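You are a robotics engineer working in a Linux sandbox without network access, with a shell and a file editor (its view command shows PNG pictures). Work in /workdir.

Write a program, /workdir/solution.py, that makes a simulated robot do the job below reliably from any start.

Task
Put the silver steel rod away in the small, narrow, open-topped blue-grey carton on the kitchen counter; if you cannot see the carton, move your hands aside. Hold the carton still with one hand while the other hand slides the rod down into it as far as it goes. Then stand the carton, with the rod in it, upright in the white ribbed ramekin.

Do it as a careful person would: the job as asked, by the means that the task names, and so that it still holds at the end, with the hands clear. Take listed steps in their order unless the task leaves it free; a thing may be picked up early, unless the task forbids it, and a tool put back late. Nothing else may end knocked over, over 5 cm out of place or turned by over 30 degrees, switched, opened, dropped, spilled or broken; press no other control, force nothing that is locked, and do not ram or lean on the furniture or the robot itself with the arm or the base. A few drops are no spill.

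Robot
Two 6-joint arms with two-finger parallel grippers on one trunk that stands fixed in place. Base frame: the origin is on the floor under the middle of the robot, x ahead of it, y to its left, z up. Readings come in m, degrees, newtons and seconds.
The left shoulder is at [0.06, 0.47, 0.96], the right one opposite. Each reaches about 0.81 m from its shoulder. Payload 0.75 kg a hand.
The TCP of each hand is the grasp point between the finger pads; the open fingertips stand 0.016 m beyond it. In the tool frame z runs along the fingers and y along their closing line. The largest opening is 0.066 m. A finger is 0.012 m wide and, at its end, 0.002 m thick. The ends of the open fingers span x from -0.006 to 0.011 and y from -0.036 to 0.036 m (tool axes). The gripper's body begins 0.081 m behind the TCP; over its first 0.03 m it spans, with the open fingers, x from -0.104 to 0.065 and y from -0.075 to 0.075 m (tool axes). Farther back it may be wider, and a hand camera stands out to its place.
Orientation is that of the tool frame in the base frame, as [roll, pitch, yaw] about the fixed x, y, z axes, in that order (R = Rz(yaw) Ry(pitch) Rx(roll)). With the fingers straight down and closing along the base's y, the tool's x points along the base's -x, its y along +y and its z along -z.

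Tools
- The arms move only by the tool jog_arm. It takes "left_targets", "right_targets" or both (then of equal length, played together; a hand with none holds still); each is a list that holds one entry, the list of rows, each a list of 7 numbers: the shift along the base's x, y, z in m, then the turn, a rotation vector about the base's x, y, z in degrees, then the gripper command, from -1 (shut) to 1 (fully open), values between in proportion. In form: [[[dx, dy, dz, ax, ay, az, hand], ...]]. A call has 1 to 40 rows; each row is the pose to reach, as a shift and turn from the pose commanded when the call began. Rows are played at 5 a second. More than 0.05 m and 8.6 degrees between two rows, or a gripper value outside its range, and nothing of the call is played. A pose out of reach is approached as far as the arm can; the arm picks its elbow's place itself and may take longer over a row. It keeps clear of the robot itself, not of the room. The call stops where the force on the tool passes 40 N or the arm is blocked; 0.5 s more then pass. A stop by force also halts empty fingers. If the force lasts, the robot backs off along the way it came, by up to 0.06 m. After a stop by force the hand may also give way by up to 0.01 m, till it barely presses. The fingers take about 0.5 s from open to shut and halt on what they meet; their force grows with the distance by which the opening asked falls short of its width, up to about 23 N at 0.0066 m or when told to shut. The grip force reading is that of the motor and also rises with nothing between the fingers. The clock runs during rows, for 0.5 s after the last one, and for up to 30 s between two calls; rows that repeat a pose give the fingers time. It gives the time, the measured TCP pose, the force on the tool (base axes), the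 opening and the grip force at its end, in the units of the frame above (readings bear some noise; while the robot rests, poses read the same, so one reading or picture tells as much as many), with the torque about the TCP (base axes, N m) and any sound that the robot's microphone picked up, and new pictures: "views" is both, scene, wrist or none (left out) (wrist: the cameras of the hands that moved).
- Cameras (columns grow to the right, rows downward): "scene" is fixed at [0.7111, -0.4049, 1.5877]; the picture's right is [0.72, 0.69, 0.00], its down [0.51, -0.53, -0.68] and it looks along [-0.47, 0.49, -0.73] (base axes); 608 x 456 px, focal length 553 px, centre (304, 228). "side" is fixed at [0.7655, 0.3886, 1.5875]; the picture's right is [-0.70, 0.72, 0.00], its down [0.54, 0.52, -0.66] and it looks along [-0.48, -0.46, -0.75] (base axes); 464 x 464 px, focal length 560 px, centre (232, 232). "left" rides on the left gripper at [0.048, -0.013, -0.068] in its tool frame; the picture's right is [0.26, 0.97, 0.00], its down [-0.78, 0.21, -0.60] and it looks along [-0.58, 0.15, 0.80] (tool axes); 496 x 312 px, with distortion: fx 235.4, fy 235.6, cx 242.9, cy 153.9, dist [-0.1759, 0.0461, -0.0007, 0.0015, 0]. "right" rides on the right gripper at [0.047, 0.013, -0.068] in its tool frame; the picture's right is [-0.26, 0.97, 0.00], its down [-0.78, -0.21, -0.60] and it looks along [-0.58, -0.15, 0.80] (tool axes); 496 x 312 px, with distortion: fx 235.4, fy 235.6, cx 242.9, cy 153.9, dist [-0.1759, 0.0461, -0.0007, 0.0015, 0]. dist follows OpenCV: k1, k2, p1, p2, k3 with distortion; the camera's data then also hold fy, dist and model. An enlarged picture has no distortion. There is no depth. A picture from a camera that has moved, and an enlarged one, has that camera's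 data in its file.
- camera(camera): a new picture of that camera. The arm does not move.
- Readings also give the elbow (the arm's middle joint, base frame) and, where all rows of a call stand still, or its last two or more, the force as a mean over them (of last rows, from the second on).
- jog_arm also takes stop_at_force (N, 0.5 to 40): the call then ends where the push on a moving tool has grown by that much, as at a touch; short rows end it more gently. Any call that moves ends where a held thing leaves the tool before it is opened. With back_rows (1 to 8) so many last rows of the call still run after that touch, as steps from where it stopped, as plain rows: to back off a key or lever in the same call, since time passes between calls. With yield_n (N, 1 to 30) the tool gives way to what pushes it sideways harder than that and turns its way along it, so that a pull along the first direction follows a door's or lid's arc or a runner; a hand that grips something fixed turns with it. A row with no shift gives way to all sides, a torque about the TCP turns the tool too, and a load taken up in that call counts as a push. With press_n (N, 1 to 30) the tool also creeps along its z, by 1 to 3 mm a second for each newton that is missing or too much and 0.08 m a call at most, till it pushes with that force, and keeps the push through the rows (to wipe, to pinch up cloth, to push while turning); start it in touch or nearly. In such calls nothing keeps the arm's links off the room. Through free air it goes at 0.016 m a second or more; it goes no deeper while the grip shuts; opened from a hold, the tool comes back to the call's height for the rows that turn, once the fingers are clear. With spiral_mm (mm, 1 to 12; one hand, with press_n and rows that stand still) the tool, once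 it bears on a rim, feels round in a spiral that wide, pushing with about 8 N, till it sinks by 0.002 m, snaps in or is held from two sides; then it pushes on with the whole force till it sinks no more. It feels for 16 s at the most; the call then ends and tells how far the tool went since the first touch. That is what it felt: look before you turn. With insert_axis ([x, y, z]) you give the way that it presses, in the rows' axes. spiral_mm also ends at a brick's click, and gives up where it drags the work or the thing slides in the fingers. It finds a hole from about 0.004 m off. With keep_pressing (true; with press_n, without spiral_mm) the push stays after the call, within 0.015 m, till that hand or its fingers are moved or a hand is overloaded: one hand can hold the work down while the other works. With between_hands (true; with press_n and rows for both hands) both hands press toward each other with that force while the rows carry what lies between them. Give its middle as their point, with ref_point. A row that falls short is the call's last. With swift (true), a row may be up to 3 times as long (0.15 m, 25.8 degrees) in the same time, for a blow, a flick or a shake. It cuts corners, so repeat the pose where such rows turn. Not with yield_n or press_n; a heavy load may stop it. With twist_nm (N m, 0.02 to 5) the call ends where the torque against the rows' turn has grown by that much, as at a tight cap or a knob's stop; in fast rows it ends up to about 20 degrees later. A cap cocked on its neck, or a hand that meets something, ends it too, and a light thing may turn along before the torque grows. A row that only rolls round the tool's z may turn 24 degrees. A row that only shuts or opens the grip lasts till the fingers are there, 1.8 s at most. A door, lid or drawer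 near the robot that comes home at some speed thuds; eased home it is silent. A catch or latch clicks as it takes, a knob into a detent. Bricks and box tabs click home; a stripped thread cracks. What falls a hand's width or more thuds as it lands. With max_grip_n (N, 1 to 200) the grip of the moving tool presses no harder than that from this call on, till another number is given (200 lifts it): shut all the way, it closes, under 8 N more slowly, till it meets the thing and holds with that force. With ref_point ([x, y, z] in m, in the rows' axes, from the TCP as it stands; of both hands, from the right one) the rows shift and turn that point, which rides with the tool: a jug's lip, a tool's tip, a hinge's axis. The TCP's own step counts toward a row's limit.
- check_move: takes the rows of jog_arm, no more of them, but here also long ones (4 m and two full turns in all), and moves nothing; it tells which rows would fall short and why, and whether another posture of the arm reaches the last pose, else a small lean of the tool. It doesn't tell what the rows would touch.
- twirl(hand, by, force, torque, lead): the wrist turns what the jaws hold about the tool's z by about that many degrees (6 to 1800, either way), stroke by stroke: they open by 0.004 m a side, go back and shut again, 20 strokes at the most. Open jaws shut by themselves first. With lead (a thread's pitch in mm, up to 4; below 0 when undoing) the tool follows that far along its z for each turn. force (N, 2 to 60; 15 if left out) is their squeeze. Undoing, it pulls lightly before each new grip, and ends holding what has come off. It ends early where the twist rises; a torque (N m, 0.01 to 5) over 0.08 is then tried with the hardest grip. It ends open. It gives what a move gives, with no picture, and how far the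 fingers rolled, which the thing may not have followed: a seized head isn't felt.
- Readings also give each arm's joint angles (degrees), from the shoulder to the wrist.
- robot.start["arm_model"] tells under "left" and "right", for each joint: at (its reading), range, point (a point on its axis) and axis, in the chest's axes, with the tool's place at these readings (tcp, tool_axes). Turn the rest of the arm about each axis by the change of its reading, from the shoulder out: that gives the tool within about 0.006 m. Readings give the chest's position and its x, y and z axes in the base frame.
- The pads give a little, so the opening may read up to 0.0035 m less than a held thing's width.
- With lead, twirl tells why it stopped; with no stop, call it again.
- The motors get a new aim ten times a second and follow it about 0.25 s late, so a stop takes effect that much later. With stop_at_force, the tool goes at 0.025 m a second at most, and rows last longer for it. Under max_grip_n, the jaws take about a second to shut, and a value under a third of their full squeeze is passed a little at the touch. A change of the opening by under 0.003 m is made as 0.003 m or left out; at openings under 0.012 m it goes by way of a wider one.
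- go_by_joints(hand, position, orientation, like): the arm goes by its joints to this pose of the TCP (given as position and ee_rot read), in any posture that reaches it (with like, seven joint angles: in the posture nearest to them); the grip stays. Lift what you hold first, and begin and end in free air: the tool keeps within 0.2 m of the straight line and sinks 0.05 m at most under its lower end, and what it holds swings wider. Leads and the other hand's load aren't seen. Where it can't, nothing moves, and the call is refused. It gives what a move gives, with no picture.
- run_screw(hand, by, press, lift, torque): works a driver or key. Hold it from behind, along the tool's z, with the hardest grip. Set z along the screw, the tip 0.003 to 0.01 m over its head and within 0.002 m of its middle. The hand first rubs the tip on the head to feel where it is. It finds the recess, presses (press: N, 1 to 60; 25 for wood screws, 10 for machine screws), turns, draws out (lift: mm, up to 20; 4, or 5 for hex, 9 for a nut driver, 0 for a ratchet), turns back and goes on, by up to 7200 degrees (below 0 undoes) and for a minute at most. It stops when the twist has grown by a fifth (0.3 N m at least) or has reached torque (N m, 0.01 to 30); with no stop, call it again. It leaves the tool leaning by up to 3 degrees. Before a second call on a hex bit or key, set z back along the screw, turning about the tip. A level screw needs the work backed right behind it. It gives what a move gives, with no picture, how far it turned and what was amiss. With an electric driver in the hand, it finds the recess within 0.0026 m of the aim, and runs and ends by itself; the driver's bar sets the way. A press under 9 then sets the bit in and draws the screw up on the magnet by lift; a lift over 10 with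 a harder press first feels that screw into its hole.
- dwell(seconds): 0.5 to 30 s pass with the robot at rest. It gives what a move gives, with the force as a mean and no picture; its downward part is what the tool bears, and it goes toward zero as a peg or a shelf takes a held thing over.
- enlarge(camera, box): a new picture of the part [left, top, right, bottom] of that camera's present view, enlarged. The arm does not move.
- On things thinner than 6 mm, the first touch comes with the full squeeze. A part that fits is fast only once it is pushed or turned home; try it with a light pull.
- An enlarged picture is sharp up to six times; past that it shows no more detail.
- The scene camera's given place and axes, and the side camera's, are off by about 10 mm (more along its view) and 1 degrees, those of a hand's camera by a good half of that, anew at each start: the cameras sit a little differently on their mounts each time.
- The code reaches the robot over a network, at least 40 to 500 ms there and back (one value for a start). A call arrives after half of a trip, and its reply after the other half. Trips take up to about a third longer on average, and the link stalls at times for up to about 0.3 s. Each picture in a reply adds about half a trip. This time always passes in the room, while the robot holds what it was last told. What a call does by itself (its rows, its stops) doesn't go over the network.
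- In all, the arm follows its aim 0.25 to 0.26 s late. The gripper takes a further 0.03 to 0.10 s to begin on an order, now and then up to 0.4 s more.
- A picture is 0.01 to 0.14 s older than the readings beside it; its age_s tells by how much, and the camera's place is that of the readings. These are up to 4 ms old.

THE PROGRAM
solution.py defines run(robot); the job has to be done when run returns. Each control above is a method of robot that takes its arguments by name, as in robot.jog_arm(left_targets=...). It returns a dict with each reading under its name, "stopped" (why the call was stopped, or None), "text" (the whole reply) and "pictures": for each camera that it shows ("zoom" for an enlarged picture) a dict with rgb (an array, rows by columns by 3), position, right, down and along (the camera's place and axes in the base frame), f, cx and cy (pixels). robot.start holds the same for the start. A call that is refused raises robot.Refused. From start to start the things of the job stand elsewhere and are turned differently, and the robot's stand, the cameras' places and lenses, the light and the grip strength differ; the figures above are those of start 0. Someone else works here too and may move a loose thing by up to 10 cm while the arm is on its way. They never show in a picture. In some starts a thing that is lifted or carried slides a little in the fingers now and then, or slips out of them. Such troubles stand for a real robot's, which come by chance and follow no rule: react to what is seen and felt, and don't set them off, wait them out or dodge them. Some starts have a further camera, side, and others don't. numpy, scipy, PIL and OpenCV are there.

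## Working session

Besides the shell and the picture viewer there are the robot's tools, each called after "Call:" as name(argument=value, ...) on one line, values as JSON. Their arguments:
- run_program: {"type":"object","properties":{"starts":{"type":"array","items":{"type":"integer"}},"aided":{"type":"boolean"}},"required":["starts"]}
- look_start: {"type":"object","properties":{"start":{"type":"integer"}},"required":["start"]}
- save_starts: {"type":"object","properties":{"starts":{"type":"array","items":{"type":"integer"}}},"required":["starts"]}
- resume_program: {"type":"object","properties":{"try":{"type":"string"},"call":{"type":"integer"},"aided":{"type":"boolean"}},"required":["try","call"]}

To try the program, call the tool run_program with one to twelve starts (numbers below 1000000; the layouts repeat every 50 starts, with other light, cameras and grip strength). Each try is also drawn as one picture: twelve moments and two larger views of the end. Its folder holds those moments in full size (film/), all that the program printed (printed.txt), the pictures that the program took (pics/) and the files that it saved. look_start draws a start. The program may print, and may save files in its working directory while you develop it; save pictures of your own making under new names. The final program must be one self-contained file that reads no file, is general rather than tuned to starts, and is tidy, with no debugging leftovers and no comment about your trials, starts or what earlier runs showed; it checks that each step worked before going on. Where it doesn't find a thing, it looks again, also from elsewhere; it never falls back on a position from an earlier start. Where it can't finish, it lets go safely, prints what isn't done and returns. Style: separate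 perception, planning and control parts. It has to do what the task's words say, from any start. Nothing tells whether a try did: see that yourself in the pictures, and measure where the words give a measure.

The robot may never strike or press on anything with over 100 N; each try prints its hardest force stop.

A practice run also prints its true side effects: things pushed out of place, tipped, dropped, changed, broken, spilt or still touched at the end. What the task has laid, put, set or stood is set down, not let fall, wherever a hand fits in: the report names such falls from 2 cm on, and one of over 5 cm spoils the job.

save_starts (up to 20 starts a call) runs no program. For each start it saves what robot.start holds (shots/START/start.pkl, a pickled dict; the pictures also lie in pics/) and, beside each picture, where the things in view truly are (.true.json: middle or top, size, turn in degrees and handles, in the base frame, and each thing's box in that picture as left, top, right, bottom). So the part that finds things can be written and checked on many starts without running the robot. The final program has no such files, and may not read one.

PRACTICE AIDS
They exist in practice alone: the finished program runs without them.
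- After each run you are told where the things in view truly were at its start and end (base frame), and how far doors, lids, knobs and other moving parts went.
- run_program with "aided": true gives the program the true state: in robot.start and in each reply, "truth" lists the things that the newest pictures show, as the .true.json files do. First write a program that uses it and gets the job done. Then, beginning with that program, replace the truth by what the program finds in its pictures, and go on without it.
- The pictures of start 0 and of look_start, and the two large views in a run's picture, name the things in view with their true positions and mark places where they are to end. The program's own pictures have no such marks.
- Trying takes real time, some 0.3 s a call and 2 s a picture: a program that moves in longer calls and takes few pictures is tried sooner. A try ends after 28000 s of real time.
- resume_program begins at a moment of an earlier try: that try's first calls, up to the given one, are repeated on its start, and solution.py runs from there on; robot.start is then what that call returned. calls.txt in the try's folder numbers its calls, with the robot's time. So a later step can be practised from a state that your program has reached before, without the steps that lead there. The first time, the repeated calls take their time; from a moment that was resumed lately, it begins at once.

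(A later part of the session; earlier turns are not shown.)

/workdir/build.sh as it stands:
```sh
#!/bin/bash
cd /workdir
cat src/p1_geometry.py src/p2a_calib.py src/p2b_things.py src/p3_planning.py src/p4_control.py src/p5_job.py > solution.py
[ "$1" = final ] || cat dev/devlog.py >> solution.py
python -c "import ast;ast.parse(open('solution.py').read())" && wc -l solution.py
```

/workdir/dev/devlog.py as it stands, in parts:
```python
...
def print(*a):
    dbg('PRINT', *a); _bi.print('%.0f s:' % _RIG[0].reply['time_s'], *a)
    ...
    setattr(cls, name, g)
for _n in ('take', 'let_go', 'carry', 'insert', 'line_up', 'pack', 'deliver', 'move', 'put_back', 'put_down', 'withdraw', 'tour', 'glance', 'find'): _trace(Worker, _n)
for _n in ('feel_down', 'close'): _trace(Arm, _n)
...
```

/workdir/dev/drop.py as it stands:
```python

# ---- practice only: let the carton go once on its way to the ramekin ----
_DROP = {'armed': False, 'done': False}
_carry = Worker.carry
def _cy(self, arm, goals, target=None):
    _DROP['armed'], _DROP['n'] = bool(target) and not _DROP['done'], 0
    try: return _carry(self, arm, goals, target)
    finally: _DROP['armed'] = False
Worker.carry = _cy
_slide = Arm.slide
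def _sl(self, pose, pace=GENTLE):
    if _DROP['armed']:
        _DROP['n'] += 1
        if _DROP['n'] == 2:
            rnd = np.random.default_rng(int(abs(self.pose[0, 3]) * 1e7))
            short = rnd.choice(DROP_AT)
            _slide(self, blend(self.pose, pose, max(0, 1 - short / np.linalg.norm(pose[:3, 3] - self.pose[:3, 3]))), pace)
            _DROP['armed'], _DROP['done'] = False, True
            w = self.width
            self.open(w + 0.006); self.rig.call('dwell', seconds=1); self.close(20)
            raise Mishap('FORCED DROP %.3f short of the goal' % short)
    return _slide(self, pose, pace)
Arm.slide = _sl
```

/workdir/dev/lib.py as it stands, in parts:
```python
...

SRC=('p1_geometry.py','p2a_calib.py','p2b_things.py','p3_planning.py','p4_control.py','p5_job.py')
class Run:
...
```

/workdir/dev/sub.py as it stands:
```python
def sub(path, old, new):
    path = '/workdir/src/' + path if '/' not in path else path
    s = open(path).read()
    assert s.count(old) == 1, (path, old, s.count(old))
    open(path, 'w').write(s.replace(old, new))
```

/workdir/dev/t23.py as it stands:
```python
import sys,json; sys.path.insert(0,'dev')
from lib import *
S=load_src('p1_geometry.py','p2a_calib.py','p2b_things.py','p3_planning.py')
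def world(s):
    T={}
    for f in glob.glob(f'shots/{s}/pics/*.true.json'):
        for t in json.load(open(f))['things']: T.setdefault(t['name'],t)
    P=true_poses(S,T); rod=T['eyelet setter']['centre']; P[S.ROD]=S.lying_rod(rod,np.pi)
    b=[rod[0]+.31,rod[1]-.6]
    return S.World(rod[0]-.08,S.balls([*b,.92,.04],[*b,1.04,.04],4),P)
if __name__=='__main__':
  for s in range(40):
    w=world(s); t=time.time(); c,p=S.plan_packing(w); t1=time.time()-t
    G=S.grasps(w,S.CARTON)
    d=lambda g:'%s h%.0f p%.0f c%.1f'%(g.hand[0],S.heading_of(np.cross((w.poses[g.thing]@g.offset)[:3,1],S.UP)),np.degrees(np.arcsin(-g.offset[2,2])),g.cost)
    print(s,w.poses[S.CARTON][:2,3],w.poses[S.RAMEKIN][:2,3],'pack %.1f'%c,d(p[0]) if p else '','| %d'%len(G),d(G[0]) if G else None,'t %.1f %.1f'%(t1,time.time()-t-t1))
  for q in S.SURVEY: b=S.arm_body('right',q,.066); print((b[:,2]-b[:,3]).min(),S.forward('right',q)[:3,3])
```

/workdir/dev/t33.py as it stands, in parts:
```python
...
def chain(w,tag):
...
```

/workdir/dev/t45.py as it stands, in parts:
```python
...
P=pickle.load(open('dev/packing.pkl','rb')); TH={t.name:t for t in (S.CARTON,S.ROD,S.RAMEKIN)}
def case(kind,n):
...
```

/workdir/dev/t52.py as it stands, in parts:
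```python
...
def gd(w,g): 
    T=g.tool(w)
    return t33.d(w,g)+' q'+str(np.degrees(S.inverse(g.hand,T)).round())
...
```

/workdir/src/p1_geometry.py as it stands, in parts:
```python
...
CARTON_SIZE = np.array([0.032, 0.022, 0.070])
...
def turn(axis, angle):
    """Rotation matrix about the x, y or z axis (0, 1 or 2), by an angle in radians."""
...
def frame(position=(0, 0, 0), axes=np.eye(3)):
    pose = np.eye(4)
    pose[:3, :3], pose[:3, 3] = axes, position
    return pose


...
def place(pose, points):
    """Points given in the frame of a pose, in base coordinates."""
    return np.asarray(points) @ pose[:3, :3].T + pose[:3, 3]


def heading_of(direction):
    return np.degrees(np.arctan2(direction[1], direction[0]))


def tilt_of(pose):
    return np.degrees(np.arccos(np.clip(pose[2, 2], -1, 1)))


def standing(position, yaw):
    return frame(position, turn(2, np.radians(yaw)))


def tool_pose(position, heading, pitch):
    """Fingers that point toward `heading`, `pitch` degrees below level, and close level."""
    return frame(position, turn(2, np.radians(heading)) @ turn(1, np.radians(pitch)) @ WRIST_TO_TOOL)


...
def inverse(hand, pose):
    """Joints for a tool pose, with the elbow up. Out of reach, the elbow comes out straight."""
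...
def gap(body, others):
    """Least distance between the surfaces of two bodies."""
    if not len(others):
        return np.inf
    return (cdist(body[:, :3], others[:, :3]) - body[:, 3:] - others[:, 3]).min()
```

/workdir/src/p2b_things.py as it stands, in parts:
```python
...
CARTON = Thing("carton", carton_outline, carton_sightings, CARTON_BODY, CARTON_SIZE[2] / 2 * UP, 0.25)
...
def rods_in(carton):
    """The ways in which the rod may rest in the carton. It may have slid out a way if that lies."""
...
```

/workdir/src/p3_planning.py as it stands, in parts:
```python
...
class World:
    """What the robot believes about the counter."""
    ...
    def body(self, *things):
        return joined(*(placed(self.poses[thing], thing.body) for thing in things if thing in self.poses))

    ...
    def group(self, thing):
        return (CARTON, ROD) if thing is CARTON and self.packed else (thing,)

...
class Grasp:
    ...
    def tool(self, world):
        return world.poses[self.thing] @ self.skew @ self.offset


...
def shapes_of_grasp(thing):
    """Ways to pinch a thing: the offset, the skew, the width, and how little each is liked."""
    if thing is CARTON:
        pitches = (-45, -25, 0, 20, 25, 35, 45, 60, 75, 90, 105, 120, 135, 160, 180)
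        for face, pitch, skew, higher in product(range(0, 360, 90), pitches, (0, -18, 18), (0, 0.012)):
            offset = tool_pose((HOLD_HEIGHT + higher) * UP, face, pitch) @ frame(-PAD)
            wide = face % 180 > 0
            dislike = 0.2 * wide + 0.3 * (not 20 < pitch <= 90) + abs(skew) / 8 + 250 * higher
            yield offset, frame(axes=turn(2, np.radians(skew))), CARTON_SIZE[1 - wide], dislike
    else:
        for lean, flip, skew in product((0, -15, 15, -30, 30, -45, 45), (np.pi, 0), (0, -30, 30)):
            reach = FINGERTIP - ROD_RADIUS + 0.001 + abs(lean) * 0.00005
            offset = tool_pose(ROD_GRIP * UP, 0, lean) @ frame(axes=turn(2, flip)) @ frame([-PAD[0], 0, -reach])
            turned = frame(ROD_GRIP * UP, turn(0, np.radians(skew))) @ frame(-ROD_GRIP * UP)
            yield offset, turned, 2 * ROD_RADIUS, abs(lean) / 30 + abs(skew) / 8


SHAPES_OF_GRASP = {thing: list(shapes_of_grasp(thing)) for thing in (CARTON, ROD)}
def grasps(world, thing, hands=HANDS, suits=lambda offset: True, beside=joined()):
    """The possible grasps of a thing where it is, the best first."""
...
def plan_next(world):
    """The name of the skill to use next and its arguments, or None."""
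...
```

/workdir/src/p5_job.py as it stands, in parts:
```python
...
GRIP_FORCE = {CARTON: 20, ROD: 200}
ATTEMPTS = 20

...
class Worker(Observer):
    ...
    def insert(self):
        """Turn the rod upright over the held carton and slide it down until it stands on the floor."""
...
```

```bash
cd /workdir && cat > dev/t56.py <<'EOF'
# planner on slid-out rods and leaning cartons
import sys; sys.path.insert(0,'dev')
from t45 import *
def case2(kind,n):
    rg=np.random.default_rng(n+1000)
    if kind=='slid':
        v=case('packed',n); v.poses[S.ROD]=S.rods_in(v.poses[S.CARTON])[3*rg.integers(1,4)+rg.integers(3)]; return v
    front,clutter,poses,*_=P[n%40]; w=S.World(front,clutter,{TH[k]:v for k,v in poses.items()})
    m=w.poses[S.RAMEKIN][:3,3]; side=rg.integers(2); h=S.CARTON_SIZE[side]/2
    if kind=='outside':
        a=S.heading_of(np.array([.47,.04,0])-m*[1,1,0])+rg.normal()*35; t=np.radians(rg.uniform(10,45)); r=.0445+.046*np.tan(t)
        edge=S.standing(m,a)@S.frame([r,0,0],S.turn(2,np.pi))
    else:
        a=rg.uniform(0,360); t=np.radians(rg.uniform(15,58)); r=.040-.038*np.tan(t)
        edge=S.standing(m,a)@S.frame([r,0,.008])
    c=edge@S.frame(axes=S.turn(1,t))@S.frame([-h,0,0],S.turn(2,side*np.pi/2))
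    w.poses[S.CARTON]=c; w.poses[S.ROD]=c@S.frame([0,0,.124],S.turn(0,np.pi)); return w
for n in range(int(sys.argv[2]),int(sys.argv[3])):
    v=case2(sys.argv[1],n); t33.chain(v,'%d tilt %.0f h%.0f depth %.0f gap %.0f'%(n,S.tilt_of(v.poses[S.CARTON]),S.heading_of(v.poses[S.CARTON][:3,2]),1000*v.rod_depth,1000*S.gap(v.body(S.CARTON),v.body(S.RAMEKIN))))
EOF
export OMP_NUM_THREADS=1; (python dev/t56.py slid 0 24 > /tmp/a.txt; python dev/t56.py inside 0 24 > /tmp/c.txt) & (python dev/t56.py outside 0 24 > /tmp/b.txt;  python dev/t33.py 0 40 > /tmp/d.txt); wait; cat /tmp/a.txt /tmp/b.txt /tmp/c.txt | cut -c1-200; grep -c DONE /tmp/d.txt; awk '{print $NF}' /tmp/d.txt | tr '\n' ' '
```

```text
0 tilt 90 h-67 depth 24 gap 71 reseat r p-15 w11 c5.1 | deliver c r p45 w32 c0.6 5.5 e31 | DONE t5
1 tilt 90 h112 depth 45 gap 67 reseat l p-30 w11 c1.0 | move c l p45 w32 c0.5 0.7 e41 | deliver c r p35 w22 c0.0 0.9 e43 | DONE t4
2 tilt 90 h-144 depth 34 gap 137 reseat r p-0 w11 c0.0 | deliver c r p35 w32 c0.3 1.6 e66 | DONE t1
3 tilt 90 h34 depth 24 gap 239 reseat l p-0 w11 c0.0 | move c l p25 w22 c0.0 0.7 e50 | deliver c r p35 w22 c0.0 0.8 e49 | DONE t5
4 tilt 90 h-141 depth 45 gap 14 reseat r p-30 w11 c4.8 | move c r p0 w22 c5.3 1.1 e44 | deliver c r p35 w22 c0.0 1.2 e56 | DONE t1
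5 tilt 90 h19 depth 35 gap 24 reseat r p15 w11 c4.1 | move c r p-25 w22 c3.2 0.8 e60 | move c l p45 w22 c0.6 1.0 e51 | deliver c r p45 w22 c0.0 0.8 e55 | DONE t6
6 tilt 90 h3 depth 34 gap 64 move c r p-45 w22 c0.3 0.6 e38 | reseat l p-30 w11 c1.0 | move c l p45 w22 c0.3 0.7 e50 | deliver c r p35 w22 c0.2 0.8 e65 | DONE t6
7 tilt 90 h108 depth 24 gap 1 reseat l p-30 w11 c1.0 | move c l p45 w22 c0.3 1.0 e39 | deliver c r p35 w22 c0.0 0.8 e49 | DONE t5
8 tilt 90 h-47 depth 35 gap 155 reseat r p-30 w11 c4.8 | deliver c r p35 w22 c2.2 1.2 e44 | DONE t5
9 tilt 90 h-78 depth 45 gap 132 reseat l p15 w11 c0.5 | move c l p-45 w32 c0.5 0.3 e67 | deliver c l p25 w32 c0.2 1.6 e37 | DONE t1
10 tilt 90 h-63 depth 45 gap 68 reseat r p-0 w11 c0.2 | deliver c r p35 w22 c0.0 1.1 e44 | DONE t1
11 tilt 90 h53 depth 24 gap 239 reseat l p-0 w11 c0.0 | move c l p25 w22 c0.0 0.8 e64 | deliver c r p35 w22 c0.0 0.8 e55 | DONE t5
12 tilt 90 h126 depth 45 gap 213 reseat l p-15 w11 c0.5 | move c l p45 w22 c0.6 0.8 e39 | deliver c r p45 w22 c0.0 0.9 e49 | DONE t5
13 tilt 90 h28 depth 24 gap 68 reseat r p30 w11 c1.0 | move c r p-25 w32 c0.5 0.5 e59 | move c l p45 w32 c0.8 0.9 e49 | deliver c r p35 w22 c0.0 0.8 e65 | DONE t5
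14 tilt 90 h-177 depth 34 gap 255 reseat l p-0 w11 c0.0 | move c l p25 w22 c0.0 0.6 e49 | deliver c r p35 w22 c0.2 0.8 e52 | DONE t5
15 tilt 90 h-154 depth 34 gap 14 reseat r p-0 w11 c0.0 | STUCK t0
16 tilt 90 h-136 depth 35 gap 107 reseat r p-15 w11 c0.5 | deliver c r p45 w22 c0.8 1.3 e62 | DONE t1
17 tilt 90 h91 depth 45 gap 155 reseat l p-15 w11 c0.5 | move c l p45 w22 c0.3 0.8 e48 | deliver c r p35 w22 c0.2 0.9 e62 | DONE t5
18 tilt 90 h-11 depth 45 gap 62 reseat l p15 w11 c0.5 | move c l p-45 w32 c0.5 0.3 e69 | deliver c l p25 w32 c0.2 1.4 e42 | DONE t1
19 tilt 90 h112 depth 35 gap 202 reseat l p-0 w11 c0.0 | move c l p45 w22 c0.4 0.7 e51 | deliver c r p45 w22 c0.0 0.9 e49 | DONE t5
20 tilt 90 h147 depth 45 gap 55 reseat l p-15 w11 c0.5 | move c l p35 w22 c0.2 0.7 e41 | deliver c r p35 w22 c0.2 0.8 e58 | DONE t5
21 tilt 90 h71 depth 24 gap 177 reseat l p-45 w11 c1.5 | move c l p35 w32 c0.2 0.6 e38 | deliver c r p35 w22 c0.0 0.9 e50 | DONE t5
22 tilt 90 h165 depth 45 gap 90 reseat l p-0 w11 c0.0 | deliver c r p45 w22 c0.4 1.7 e37 | DONE t1
23 tilt 90 h-125 depth 24 gap 21 STUCK t0
0 tilt 26 h-121 depth 66 gap -1 deliver c r p75 w22 c0.7 0.9 e71 | DONE t1
1 tilt 17 h-54 depth 66 gap -0 deliver c r p45 w22 c3.4 0.8 e51 | DONE t3
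2 tilt 36 h-161 depth 66 gap 1 deliver c r p75 w32 c1.0 1.1 e67 | DONE t2
3 tilt 27 h-80 depth 66 gap -1 deliver c r p75 w22 c0.6 1.0 e43 | DONE t1
4 tilt 15 h-85 depth 66 gap -0 deliver c r p60 w32 c0.3 1.0 e64 | DONE t1
5 tilt 20 h-101 depth 66 gap -1 deliver c r p60 w22 c0.4 0.7 e67 | DONE t1
6 tilt 20 h-153 depth 66 gap 0 deliver c r p75 w32 c0.8 0.9 e56 | DONE t1
7 tilt 33 h-100 depth 66 gap -0 move c r p60 w22 c4.0 0.5 e39 | deliver c r p35 w22 c0.0 0.8 e49 | DONE t4
8 tilt 18 h-152 depth 66 gap -1 deliver c r p75 w22 c0.6 0.9 e94 | DONE t1
9 tilt 12 h-14 depth 66 gap 0 deliver c r p25 w32 c0.2 0.9 e45 | DONE t1
10 tilt 42 h-97 depth 66 gap 1 deliver c r p60 w32 c0.2 1.2 e66 | DONE t1
11 tilt 17 h-48 depth 66 gap -1 deliver c r p20 w22 c2.9 1.0 e38 | DONE t4
12 tilt 18 h-77 depth 66 gap 0 deliver c r p60 w32 c0.5 1.0 e43 | DONE t1
13 tilt 34 h-100 depth 66 gap 0 deliver c r p75 w22 c0.8 2.9 e38 | DONE t4
14 tilt 41 h-118 depth 66 gap 1 deliver c r p60 w32 c0.3 1.3 e41 | DONE t1
15 tilt 32 h-118 depth 66 gap 1 deliver c r p60 w32 c0.2 1.1 e42 | DONE t1
16 tilt 22 h-92 depth 66 gap 0 deliver c l p25 w32 c0.2 1.0 e48 | DONE t1
17 tilt 44 h-176 depth 66 gap 1 deliver c r p60 w32 c0.3 1.3 e65 | DONE t1
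18 tilt 41 h-118 depth 66 gap 1 deliver c l p25 w32 c0.2 1.1 e56 | DONE t1
19 tilt 26 h-54 depth 66 gap -1 deliver c r p25 w22 c2.7 0.8 e48 | DONE t4
20 tilt 13 h-87 depth 66 gap 0 deliver c r p60 w32 c0.3 1.0 e45 | DONE t1
21 tilt 45 h-128 depth 66 gap 1 deliver c r p60 w22 c0.1 1.4 e40 | DONE t1
22 tilt 31 h-139 depth 66 gap 0 deliver c r p75 w32 c1.0 1.2 e49 | DONE t1
23 tilt 42 h-68 depth 66 gap 0 deliver c r p75 w22 c1.2 1.1 e53 | DONE t1
0 tilt 35 h-143 depth 66 gap -3 deliver c r p60 w32 c0.9 1.0 e62 | DONE t2
1 tilt 23 h6 depth 66 gap -5 deliver c r p20 w32 c1.1 1.5 e36 | DONE t0
2 tilt 47 h129 depth 66 gap -3 deliver c r p60 w32 c3.6 0.6 e76 | DONE t5
3 tilt 36 h92 depth 66 gap -3 deliver c r p25 w22 c0.9 1.0 e49 | DONE t1
4 tilt 21 h47 depth 66 gap -5 deliver c r p25 w22 c0.4 0.8 e49 | DONE t1
5 tilt 27 h-25 depth 66 gap -5 deliver c r p45 w22 c0.6 0.7 e54 | DONE t1
6 tilt 28 h-144 depth 66 gap -5 deliver c r p35 w22 c0.4 0.7 e60 | DONE t1
7 tilt 43 h-66 depth 66 gap -3 deliver c r p60 w32 c3.6 0.7 e41 | DONE t4
8 tilt 24 h-67 depth 66 gap -5 deliver c r p60 w22 c0.5 0.7 e78 | DONE t2
9 tilt 17 h118 depth 66 gap -6 deliver c r p45 w22 c0.3 0.6 e50 | DONE t1
10 tilt 54 h-167 depth 66 gap -2 STUCK t0
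11 tilt 24 h-157 depth 66 gap -5 deliver c r p35 w32 c0.5 1.0 e49 | DONE t1
12 tilt 25 h-79 depth 66 gap -5 deliver c r p60 w22 c0.4 0.7 e71 | DONE t1
13 tilt 44 h28 depth 66 gap -4 deliver c r p20 w22 c3.1 1.0 e45 | DONE t4
14 tilt 54 h-149 depth 66 gap -2 STUCK t0
15 tilt 43 h-141 depth 66 gap -3 deliver c r p60 w22 c3.6 0.8 e68 | DONE t6
16 tilt 30 h159 depth 66 gap -4 deliver c r p60 w22 c0.6 0.7 e95 | DONE t2
17 tilt 57 h-64 depth 66 gap -1 STUCK t0
18 tilt 52 h164 depth 66 gap -2 STUCK t0
19 tilt 35 h143 depth 66 gap -3 deliver c r p60 w22 c0.8 1.1 e47 | DONE t1
20 tilt 18 h102 depth 66 gap -6 deliver c r p45 w22 c0.3 0.7 e61 | DONE t1
21 tilt 58 h29 depth 66 gap -1 deliver c r p25 w22 c2.5 0.9 e49 | DONE t4
22 tilt 40 h-29 depth 66 gap -3 deliver c r p45 w22 c3.4 0.7 e85 | DONE t5
23 tilt 54 h-34 depth 66 gap -3 deliver c r p20 w22 c3.2 1.1 e45 | DONE t4
40
t1 t2 t3 t3 t4 t3 t3 t2 t4 t2 t3 t1 t3 t3 t3 t1 t3 t5 t1 t1 t1 t4 t4 t3 t1 t3 t1 t5 t4 t3 t1 t1 t7 t4 t3 t3 t1 t3 t1 t3 
```

```bash
cd /workdir && cat > dev/t57.py <<'EOF'
import sys; sys.path.insert(0,'dev')
from t45 import *
from t52 import gd
for kind in ('packed','empty'):
  for n in range(0,60):
    v=case(kind,n)
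    if S.gap(v.body(*v.group(S.CARTON)),v.body(S.RAMEKIN))>.04: continue
    r=S.plan_next(v)
    if r is None or 0:
        G=S.grasps(v,S.CARTON); m=v.poses[S.RAMEKIN][:3,3]
        print(kind,n,'ramekin',m[:2].round(2),'carton rel',(S.place(v.poses[S.CARTON],S.CARTON.middle)-m).round(3),'h %.0f'%S.heading_of(v.poses[S.CARTON][:3,2]),len(G),[gd(v,g) for g in G[:3]])
EOF
python dev/t57.py
```

```text
packed 15 ramekin [ 0.48 -0.25] carton rel [-0.011  0.081  0.011] h -154 0 []
packed 23 ramekin [ 0.49 -0.16] carton rel [0.004 0.103 0.011] h -125 0 []
packed 32 ramekin [ 0.43 -0.07] carton rel [0.053 0.087 0.011] h -162 0 []
packed 49 ramekin [ 0.54 -0.06] carton rel [-0.025  0.117  0.011] h -124 0 []
```

```bash
cd /workdir && cat > dev/t58.py <<'EOF'
import sys; sys.path.insert(0,'dev')
from t45 import *
from t52 import gd
def shapes(pitches,skews,heights):
    for face,pitch,skew,h in S.product(range(0,360,90),pitches,skews,heights):
        offset=S.tool_pose((S.HOLD_HEIGHT+h)*S.UP,face,pitch)@S.frame(-S.PAD); wide=face%180>0
        yield offset,S.frame(axes=S.turn(2,np.radians(skew))),S.CARTON_SIZE[1-wide],pitch*1000+skew+h
S.SHAPES_OF_GRASP[S.CARTON]=list(shapes(range(-60,241,10),(0,-12,12,-24,24),(-.024,-.012,0,.012)))
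for n in (15,23,32,49):
    v=case('packed',n); G=S.grasps(v,S.CARTON)
    print(n,len(G))
    for g in G[:14]:
        pad=S.place(g.offset,S.PAD)
        print('   ',g.hand,'p',int(round(g.cost/1000)),'skew %.0f'%S.heading_of(g.skew[:3,0]),'h %.3f'%pad[2],'open %.3f'%g.opening,np.degrees(S.inverse(g.hand,g.tool(v))).round())
EOF
python dev/t58.py
```

```text
15 8
    right p -10 skew 12 h 0.036 open 0.044 [  40.  -36.   43.   -9.   96. -164.]
    right p 0 skew 12 h 0.024 open 0.044 [  41.  -42.   54.  -12.   82. -163.]
    right p 10 skew 12 h 0.024 open 0.044 [  42.  -49.   67.  -15.   67. -159.]
    right p 170 skew 12 h 0.024 open 0.044 [ 42. -48.  64. -15.  68.  20.]
    right p 180 skew 12 h 0.024 open 0.044 [ 41. -40.  50. -12.  83.  17.]
    right p 180 skew 12 h 0.036 open 0.044 [ 41. -43.  55. -12.  81.  17.]
    right p 190 skew 0 h 0.024 open 0.044 [ 35. -33.  37.   2.  96.  10.]
    right p 190 skew 12 h 0.036 open 0.044 [ 40. -34.  40.  -9.  97.  15.]
23 23
    right p 10 skew 0 h 0.048 open 0.060 [ 42. -35.  41.   2.  75. 166.]
    right p 10 skew 0 h 0.036 open 0.060 [ 42. -31.  34.   2.  78. 167.]
    right p 10 skew 12 h 0.024 open 0.044 [ 47. -30.  32. -11.  76. 172.]
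    right p 20 skew -12 h 0.024 open 0.044 [ 38. -35.  42.  18.  67. 160.]
    right p 20 skew 0 h 0.024 open 0.060 [ 42. -38.  47.   5.  61. 165.]
    right p 20 skew 0 h 0.036 open 0.060 [ 41. -40.  52.   5.  59. 164.]
    right p 30 skew 12 h 0.024 open 0.044 [ 45. -45.  65.  -8.  39. 171.]
    right p 30 skew 12 h 0.036 open 0.044 [ 45. -47.  69.  -8.  37. 171.]
    right p 150 skew 0 h 0.024 open 0.060 [ 41. -43.  59.  10.  45. -19.]
    right p 150 skew 12 h 0.024 open 0.044 [ 45. -44.  62.  -8.  41.  -9.]
    right p 150 skew 12 h 0.036 open 0.044 [ 45. -46.  66.  -8.  39.  -9.]
    right p 160 skew -12 h 0.024 open 0.044 [ 38. -32.  38.  18.  69. -20.]
    right p 160 skew 0 h 0.024 open 0.060 [ 42. -36.  43.   5.  63. -15.]
    right p 160 skew 0 h 0.036 open 0.060 [ 42. -39.  49.   5.  61. -15.]
32 25
    left p 0 skew 12 h 0.060 open 0.044 [-48. -28.  28.  -5.  79. 114.]
    left p 10 skew 12 h 0.048 open 0.044 [-50. -31.  35.   5.  72. 110.]
    left p 10 skew 12 h 0.036 open 0.044 [-49. -30.  32.   5.  73. 111.]
    left p 10 skew 12 h 0.024 open 0.044 [-48. -28.  29.   5.  75. 112.]
    left p 20 skew 12 h 0.036 open 0.044 [-52. -33.  40.  16.  66. 103.]
    left p 20 skew 12 h 0.048 open 0.044 [-53. -34.  42.  17.  66. 101.]
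    left p 20 skew 12 h 0.024 open 0.044 [-51. -32.  37.  16.  67. 104.]
    left p 30 skew 12 h 0.024 open 0.044 [-54. -33.  43.  29.  62.  95.]
    left p 30 skew 12 h 0.036 open 0.044 [-56. -34.  45.  29.  62.  93.]
    right p 30 skew 12 h 0.036 open 0.044 [  58.  -25.   27.  -29.   72. -139.]
    right p 30 skew 12 h 0.024 open 0.044 [  57.  -20.   18.  -28.   76. -142.]
    left p 140 skew 12 h 0.024 open 0.044 [-57. -33.  46.  41.  61. -95.]
    right p 140 skew 12 h 0.024 open 0.044 [ 58. -28.  36. -38.  60.  48.]
    right p 150 skew 0 h 0.024 open 0.060 [ 54. -28.  31. -19.  63.  40.]
49 56
    left p -50 skew 12 h 0.060 open 0.044 [-29. -24.  33. -52.  80. 109.]
    left p -50 skew 12 h 0.048 open 0.044 [-28. -23.  32. -52.  81. 110.]
    left p -50 skew 12 h 0.036 open 0.044 [-27. -23.  31. -52.  82. 110.]
    left p -50 skew 12 h 0.024 open 0.044 [-26. -22.  30. -51.  84. 110.]
    left p -40 skew 12 h 0.060 open 0.044 [-32. -27.  35. -42.  76. 104.]
    left p -40 skew 12 h 0.048 open 0.044 [-31. -27.  34. -42.  77. 105.]
    left p -40 skew 12 h 0.036 open 0.044 [-30. -27.  34. -42.  78. 106.]
    left p -40 skew 12 h 0.024 open 0.044 [-28. -26.  33. -42.  79. 107.]
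    left p -30 skew 12 h 0.060 open 0.044 [-35. -29.  35. -31.  74.  98.]
    left p -30 skew 12 h 0.048 open 0.044 [-34. -29.  35. -31.  75.  99.]
    left p -30 skew 12 h 0.036 open 0.044 [-33. -29.  35. -31.  75. 100.]
    left p -30 skew 12 h 0.024 open 0.044 [-31. -29.  35. -32.  76. 101.]
    left p -20 skew 12 h 0.024 open 0.044 [-35. -31.  35. -21.  74.  95.]
    left p -20 skew 12 h 0.036 open 0.044 [-36. -31.  35. -20.  74.  94.]
```

```bash
cd /workdir && cat > /tmp/e.py <<'EOF'
import sys; sys.path.insert(0,'/workdir/dev')
from sub import sub
P='p3_planning.py'
sub(P,'''        pitches = (-45, -25, 0, 20, 25, 35, 45, 60, 75, 90, 105, 120, 135, 160, 180)
        for face, pitch, skew, higher in product(range(0, 360, 90), pitches, (0, -18, 18), (0, 0.012)):
''','''        pitches = (-45, -25, -10, 0, 10, 20, 25, 35, 45, 60, 75, 90, 105, 120, 135, 150, 165, 180)
        for face, pitch, skew, higher in product(range(0, 360, 90), pitches, (0, -13, 13), (0, 0.012, -0.015)):
''')
sub(P,'abs(skew) / 8 + 250 * higher','abs(skew) / 6 + 250 * abs(higher)')
EOF
python /tmp/e.py; export OMP_NUM_THREADS=1; (python dev/t45.py packed 0 100 > /tmp/a.txt) & (python dev/t33.py 0 40 > /tmp/e.txt; python dev/t56.py inside 0 24 > /tmp/c.txt); wait; grep -v DONE /tmp/a.txt /tmp/c.txt; grep -c DONE /tmp/e.txt; awk '{print $NF}' /tmp/e.txt | tr '\n' ' '; diff <(sed 's/ t[0-9]*$//' /tmp/d.txt) <(sed 's/ t[0-9]*$//' /tmp/e.txt)
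```

```text
/tmp/c.txt:10 tilt 54 h-167 depth 66 gap -2 STUCK t0
/tmp/c.txt:14 tilt 54 h-149 depth 66 gap -2 STUCK t0
/tmp/c.txt:17 tilt 57 h-64 depth 66 gap -1 STUCK t0
/tmp/c.txt:18 tilt 52 h164 depth 66 gap -2 STUCK t1
40
t1 t2 t3 t3 t3 t3 t2 t2 t3 t2 t3 t1 t2 t2 t2 t1 t3 t4 t1 t1 t1 t4 t3 t3 t1 t3 t1 t4 t4 t3 t1 t1 t6 t3 t3 t3 t1 t3 t1 t2 30c30
< 29 move c l p35 w32 c2.5 1.0 e39 | pack r p25 w22 c0.0 1.0 carry 1.0 e58 | DONE
---
> 29 move c l p35 w32 c2.4 3.1 e34 | pack r p25 w22 c0.0 1.0 carry 1.0 e73 | DONE
33c33
< 32 move c l p45 w32 c0.2 0.4 e55 | pack r p25 w32 c2.5 3.9 carry 0.9 e54 | DONE
---
> 32 move c l p45 w32 c0.2 0.4 e55 | pack r p20 w32 c2.7 4.0 carry 1.0 e50 | DONE
```

```bash
cd /workdir && sed -i "s/'deliver', 'move', 'put_back'/'deliver', 'move', 'reseat', 'put_back'/" dev/devlog.py && ./build.sh && cat dev/drop.py >> solution.py && echo "DROP_AT = [0.022, 0.028, 0.034, 0.04, 0.05, 0.058, 0.065, 0.075]" >> solution.py && sed -i 's/^ATTEMPTS = 20/ATTEMPTS = 14/' solution.py
```

```text
1870 solution.py
```

Call:
run_program(starts=[58,63,64,65,66,67,68,69], aided=true)

```text
start 58: the program ran to its end; ended at 415 s after 185 calls; force stops 0; side effects: none; picture: runs/021_start58/film.png
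truly, at the start (base frame, m): eyelet setter middle [0.34, 0.2, 0.895], turned -90.0 degrees; open eyelet setter carton middle [0.496, 0.213, 0.925], turned 136.0 degrees; eyelet setters carton top [0.496, 0.213, 0.894], turned 136.0 degrees; ramekin middle [0.34, -0.21, 0.913], turned 2.0 degrees; glue bottle middle [0.65, -0.4, 0.977], turned -90.0 degrees; tea towel middle [0.518, -0.75, 0.893], its own corners [[0.404, -0.917, 0.891], [0.409, -0.915, 0.893], [0.408, -0.908, 0.894], [0.408, -0.904, 0.896]], 27% lying open
truly, at the end (base frame, m): eyelet setter middle [0.349, -0.198, 0.96], turned 177.0 degrees; open eyelet setter carton middle [0.348, -0.193, 0.933], turned 84.0 degrees; eyelet setters carton top [0.348, -0.193, 0.902], turned 84.0 degrees; ramekin middle [0.34, -0.21, 0.913], turned 2.0 degrees; tea towel middle [0.518, -0.75, 0.893], its own corners [[0.404, -0.917, 0.891], [0.409, -0.915, 0.893], [0.408, -0.908, 0.894], [0.408, -0.904, 0.896]], 27% lying open
truly, parts that move: left beige cupboard door turns from 0 (shut) to 100 (open) degrees: 0 at the start, 0 to 0 on the way, 0 at the end
368 s: Trouble: FORCED DROP 0.022 short of the goal.
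410 s: The rod is in the carton, and the carton stands in the ramekin.

start 63: the program ran to its end; ended at 788 s after 397 calls; force stops 0; side effects: eyelet setters carton tipped; eyelet setters carton was dropped, not set down; picture: runs/021_start63/film.png
truly, at the start (base frame, m): eyelet setter middle [0.39, 0.2, 0.895], turned -90.0 degrees; open eyelet setter carton middle [0.589, -0.016, 0.925], turned -26.0 degrees; eyelet setters carton top [0.589, -0.016, 0.894], turned -26.0 degrees; ramekin middle [0.571, -0.18, 0.913], turned 72.0 degrees
truly, at the end (base frame, m): eyelet setter middle [0.559, -0.13, 0.897], turned -112.0 degrees; open eyelet setter carton middle [0.61, -0.146, 0.906], turned 72.0 degrees; eyelet setters carton top [0.639, -0.158, 0.906], turned 72.0 degrees; ramekin middle [0.566, -0.188, 0.913], turned 76.0 degrees
345 s: Trouble: FORCED DROP 0.050 short of the goal.
563 s: Trouble: the things lie where the hands cannot work with them.
594 s: Trouble: the things lie where the hands cannot work with them.
626 s: Trouble: the things lie where the hands cannot work with them.
657 s: Trouble: the things lie where the hands cannot work with them.
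689 s: Trouble: the things lie where the hands cannot work with them.
720 s: Trouble: the things lie where the hands cannot work with them.
751 s: Trouble: the things lie where the hands cannot work with them.
783 s: Trouble: the things lie where the hands cannot work with them.
783 s: Not done: the carton does not stand upright in the ramekin

start 64: the program ran to its end; ended at 701 s after 350 calls; force stops 0; side effects: none; picture: runs/021_start64/film.png
truly, at the start (base frame, m): eyelet setter middle [0.44, 0.25, 0.895], turned -90.0 degrees; open eyelet setter carton middle [0.682, 0.15, 0.925], turned 126.0 degrees; eyelet setters carton top [0.682, 0.15, 0.894], turned 126.0 degrees; ramekin middle [0.463, -0.193, 0.913], turned 175.0 degrees
truly, at the end (base frame, m): eyelet setter middle [0.463, -0.189, 0.96], turned -20.0 degrees; open eyelet setter carton middle [0.464, -0.194, 0.933], turned -96.0 degrees; eyelet setters carton top [0.464, -0.194, 0.902], turned -96.0 degrees; ramekin middle [0.463, -0.193, 0.913], turned 175.0 degrees
245 s: Trouble: the left arm was stopped: stopped in row 6 (left hand): the held thing left the tool; the commanded pose is now the measured one.
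437 s: Trouble: FORCED DROP 0.034 short of the goal.
699 s: The rod is in the carton, and the carton stands in the ramekin.

start 65: the program ran to its end; ended at 485 s after 239 calls; force stops 0; side effects: none; picture: runs/021_start65/film.png
truly, at the start (base frame, m): eyelet setter middle [0.34, 0.2, 0.895], turned -90.0 degrees; open eyelet setter carton middle [0.41, -0.013, 0.925], turned -140.0 degrees; eyelet setters carton top [0.41, -0.013, 0.894], turned -140.0 degrees; ramekin middle [0.477, -0.251, 0.913], turned -63.0 degrees; glue bottle middle [0.65, -0.4, 0.977], turned -90.0 degrees
truly, at the end (base frame, m): eyelet setter middle [0.47, -0.254, 0.96], turned -92.0 degrees; open eyelet setter carton middle [0.476, -0.253, 0.933], turned -156.0 degrees; eyelet setters carton top [0.476, -0.253, 0.902], turned -156.0 degrees; ramekin middle [0.477, -0.251, 0.913], turned -63.0 degrees; tea towel middle [0.518, -0.75, 0.893], its own corners [[0.404, -0.917, 0.891], [0.409, -0.915, 0.893], [0.408, -0.909, 0.894], [0.408, -0.904, 0.896]], 27% lying open
166 s: Trouble: the rod is not where it was seen before.
366 s: Trouble: FORCED DROP 0.058 short of the goal.
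483 s: The rod is in the carton, and the carton stands in the ramekin.

start 66: the program ran to its end; ended at 747 s after 405 calls; force stops 0; side effects: eyelet setters carton was dropped, not set down; picture: runs/021_start66/film.png
truly, at the start (base frame, m): eyelet setter middle [0.39, 0.2, 0.895], turned -90.0 degrees; open eyelet setter carton middle [0.494, 0.232, 0.925], turned -104.0 degrees; eyelet setters carton top [0.494, 0.232, 0.894], turned -104.0 degrees; ramekin middle [0.337, -0.149, 0.913], turned -92.0 degrees
truly, at the end (base frame, m): eyelet setter middle [0.348, -0.133, 0.96], turned 53.0 degrees; open eyelet setter carton middle [0.35, -0.138, 0.933], turned -83.0 degrees; eyelet setters carton top [0.35, -0.138, 0.902], turned -83.0 degrees; ramekin middle [0.337, -0.149, 0.913], turned -92.0 degrees; tea towel middle [0.568, -0.75, 0.893], its own corners [[0.454, -0.917, 0.891], [0.459, -0.915, 0.893], [0.458, -0.908, 0.894], [0.458, -0.904, 0.896]], 27% lying open
truly, parts that move: left beige cupboard door turns from 0 (shut) to 100 (open) degrees: 0 at the start, 0 to 0 on the way, 0 at the end
237 s: Trouble: the left arm was stopped: stopped in row 12 (left hand): the held thing left the tool; the commanded pose is now the measured one.
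337 s: Trouble: the rod is not where it was seen before.
706 s: Trouble: FORCED DROP 0.022 short of the goal.
743 s: The rod is in the carton, and the carton stands in the ramekin.

start 67: the program ran to its end; ended at 859 s after 448 calls; force stops 0; side effects: none; picture: runs/021_start67/film.png
truly, at the start (base frame, m): eyelet setter middle [0.34, 0.2, 0.895], turned -90.0 degrees; open eyelet setter carton middle [0.389, 0.104, 0.925], turned 69.0 degrees; eyelet setters carton top [0.389, 0.104, 0.894], turned 69.0 degrees; ramekin middle [0.426, -0.281, 0.913], turned 131.0 degrees
truly, at the end (base frame, m): eyelet setter middle [0.409, -0.294, 0.962], turned 121.0 degrees; open eyelet setter carton middle [0.414, -0.289, 0.933], turned -119.0 degrees; eyelet setters carton top [0.414, -0.289, 0.902], turned -119.0 degrees; ramekin middle [0.426, -0.281, 0.913], turned 131.0 degrees; tea towel middle [0.518, -0.75, 0.893], its own corners [[0.404, -0.917, 0.891], [0.409, -0.915, 0.893], [0.408, -0.908, 0.894], [0.408, -0.904, 0.896]], 27% lying open
338 s: Trouble: FORCED DROP 0.034 short of the goal.
857 s: The rod is in the carton, and the carton stands in the ramekin.

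start 68: the program ran to its end; ended at 527 s after 254 calls; force stops 0; side effects: none; picture: runs/021_start68/film.png
truly, at the start (base frame, m): eyelet setter middle [0.34, 0.25, 0.895], turned -90.0 degrees; open eyelet setter carton middle [0.475, 0.087, 0.925], turned 79.0 degrees; eyelet setters carton top [0.475, 0.087, 0.894], turned 79.0 degrees; ramekin middle [0.328, -0.01, 0.913], turned -58.0 degrees
truly, at the end (base frame, m): eyelet setter middle [0.332, -0.008, 0.96], turned -24.0 degrees; open eyelet setter carton middle [0.327, -0.01, 0.933], turned 11.0 degrees; eyelet setters carton top [0.327, -0.01, 0.902], turned 11.0 degrees; ramekin middle [0.328, -0.01, 0.913], turned -58.0 degrees; tea towel middle [0.518, -0.7, 0.893], its own corners [[0.404, -0.867, 0.891], [0.409, -0.865, 0.893], [0.408, -0.858, 0.894], [0.408, -0.854, 0.896]], 27% lying open
172 s: Trouble: the rod is not where it was seen before.
396 s: Trouble: FORCED DROP 0.050 short of the goal.
524 s: The rod is in the carton, and the carton stands in the ramekin.

start 69: the program ran to its end; ended at 916 s after 425 calls; force stops 0; side effects: none; picture: runs/021_start69/film.png
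truly, at the start (base frame, m): eyelet setter middle [0.39, 0.2, 0.895], turned -90.0 degrees; open eyelet setter carton middle [0.407, 0.074, 0.925], turned 21.0 degrees; eyelet setters carton top [0.407, 0.074, 0.894], turned 21.0 degrees; ramekin middle [0.584, -0.224, 0.913], turned 31.0 degrees
truly, at the end (base frame, m): eyelet setter middle [0.674, -0.205, 0.896], turned -132.0 degrees; open eyelet setter carton middle [0.459, 0.043, 0.925], turned 81.0 degrees; eyelet setters carton top [0.459, 0.043, 0.894], turned 81.0 degrees; ramekin middle [0.584, -0.224, 0.913], turned 31.0 degrees
truly, parts that move: left beige cupboard door turns from 0 (shut) to 100 (open) degrees: 0 at the start, 0 to 0 on the way, 0 at the end
263 s: Trouble: FORCED DROP 0.028 short of the goal.
468 s: Trouble: the things lie where the hands cannot work with them.
510 s: Trouble: the things lie where the hands cannot work with them.
556 s: Trouble: the things lie where the hands cannot work with them.
602 s: Trouble: the things lie where the hands cannot work with them.
645 s: Trouble: the things lie where the hands cannot work with them.
688 s: Trouble: the things lie where the hands cannot work with them.
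731 s: Trouble: the things lie where the hands cannot work with them.
774 s: Trouble: the things lie where the hands cannot work with them.
818 s: Trouble: the things lie where the hands cannot work with them.
863 s: Trouble: the things lie where the hands cannot work with them.
905 s: Trouble: the things lie where the hands cannot work with them.
905 s: Not done: the rod is not in the carton, the carton does not stand upright in the ramekin
```

```bash
cd /workdir; ls; wc -l src/*; cat build.sh; ls dev; ls runs 2>/dev/null | tail -5
```

```text
build.sh
dev
mk.py
pics
runs
sheet.py
shots
solution.py
src
start0
tab.py
view
  188 src/p1_geometry.py
  242 src/p2a_calib.py
  373 src/p2b_things.py
  451 src/p3_planning.py
  165 src/p4_control.py
  360 src/p5_job.py
 1779 total
#!/bin/bash
cd /workdir
cat src/p1_geometry.py src/p2a_calib.py src/p2b_things.py src/p3_planning.py src/p4_control.py src/p5_job.py > solution.py
[ "$1" = final ] || cat dev/devlog.py >> solution.py
python -c "import ast;ast.parse(open('solution.py').read())" && wc -l solution.py
devlog.py
drop.py
e0.pkl
e4.pkl
e7.pkl
kin.py
lg.sh
lib.py
m0.pkl
m4.pkl
m7.pkl
matches.pkl
packing.pkl
reg.py
showdbg.py
sub.py
t1.py
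t10.py
t11.py
t12.py
t13.py
t14.py
t15.py
t16.py
t17.py
t18.py
t19.py
t2.py
t20.py
t21.py
t22.py
t23.py
t24.py
t25.py
t26.py
t27.py
t28.py
t29.py
t3.py
t30.py
t31.py
t32.py
t33.py
t34.py
t35.py
t36.py
t37.py
t38.py
t39.py
t4.py
t40.py
t41.py
t42.py
t43.py
t44.py
t45.py
t46.py
t5.py
t50.py
t51.py
t52.py
t53.py
t54.py
t55.py
t56.py
t57.py
t58.py
t6.py
t7.py
t8.py
t9.py
task_a.py
task_b.py
task_c.py
v.py
vs.py
021_start65
021_start66
021_start67
021_start68
021_start69
```

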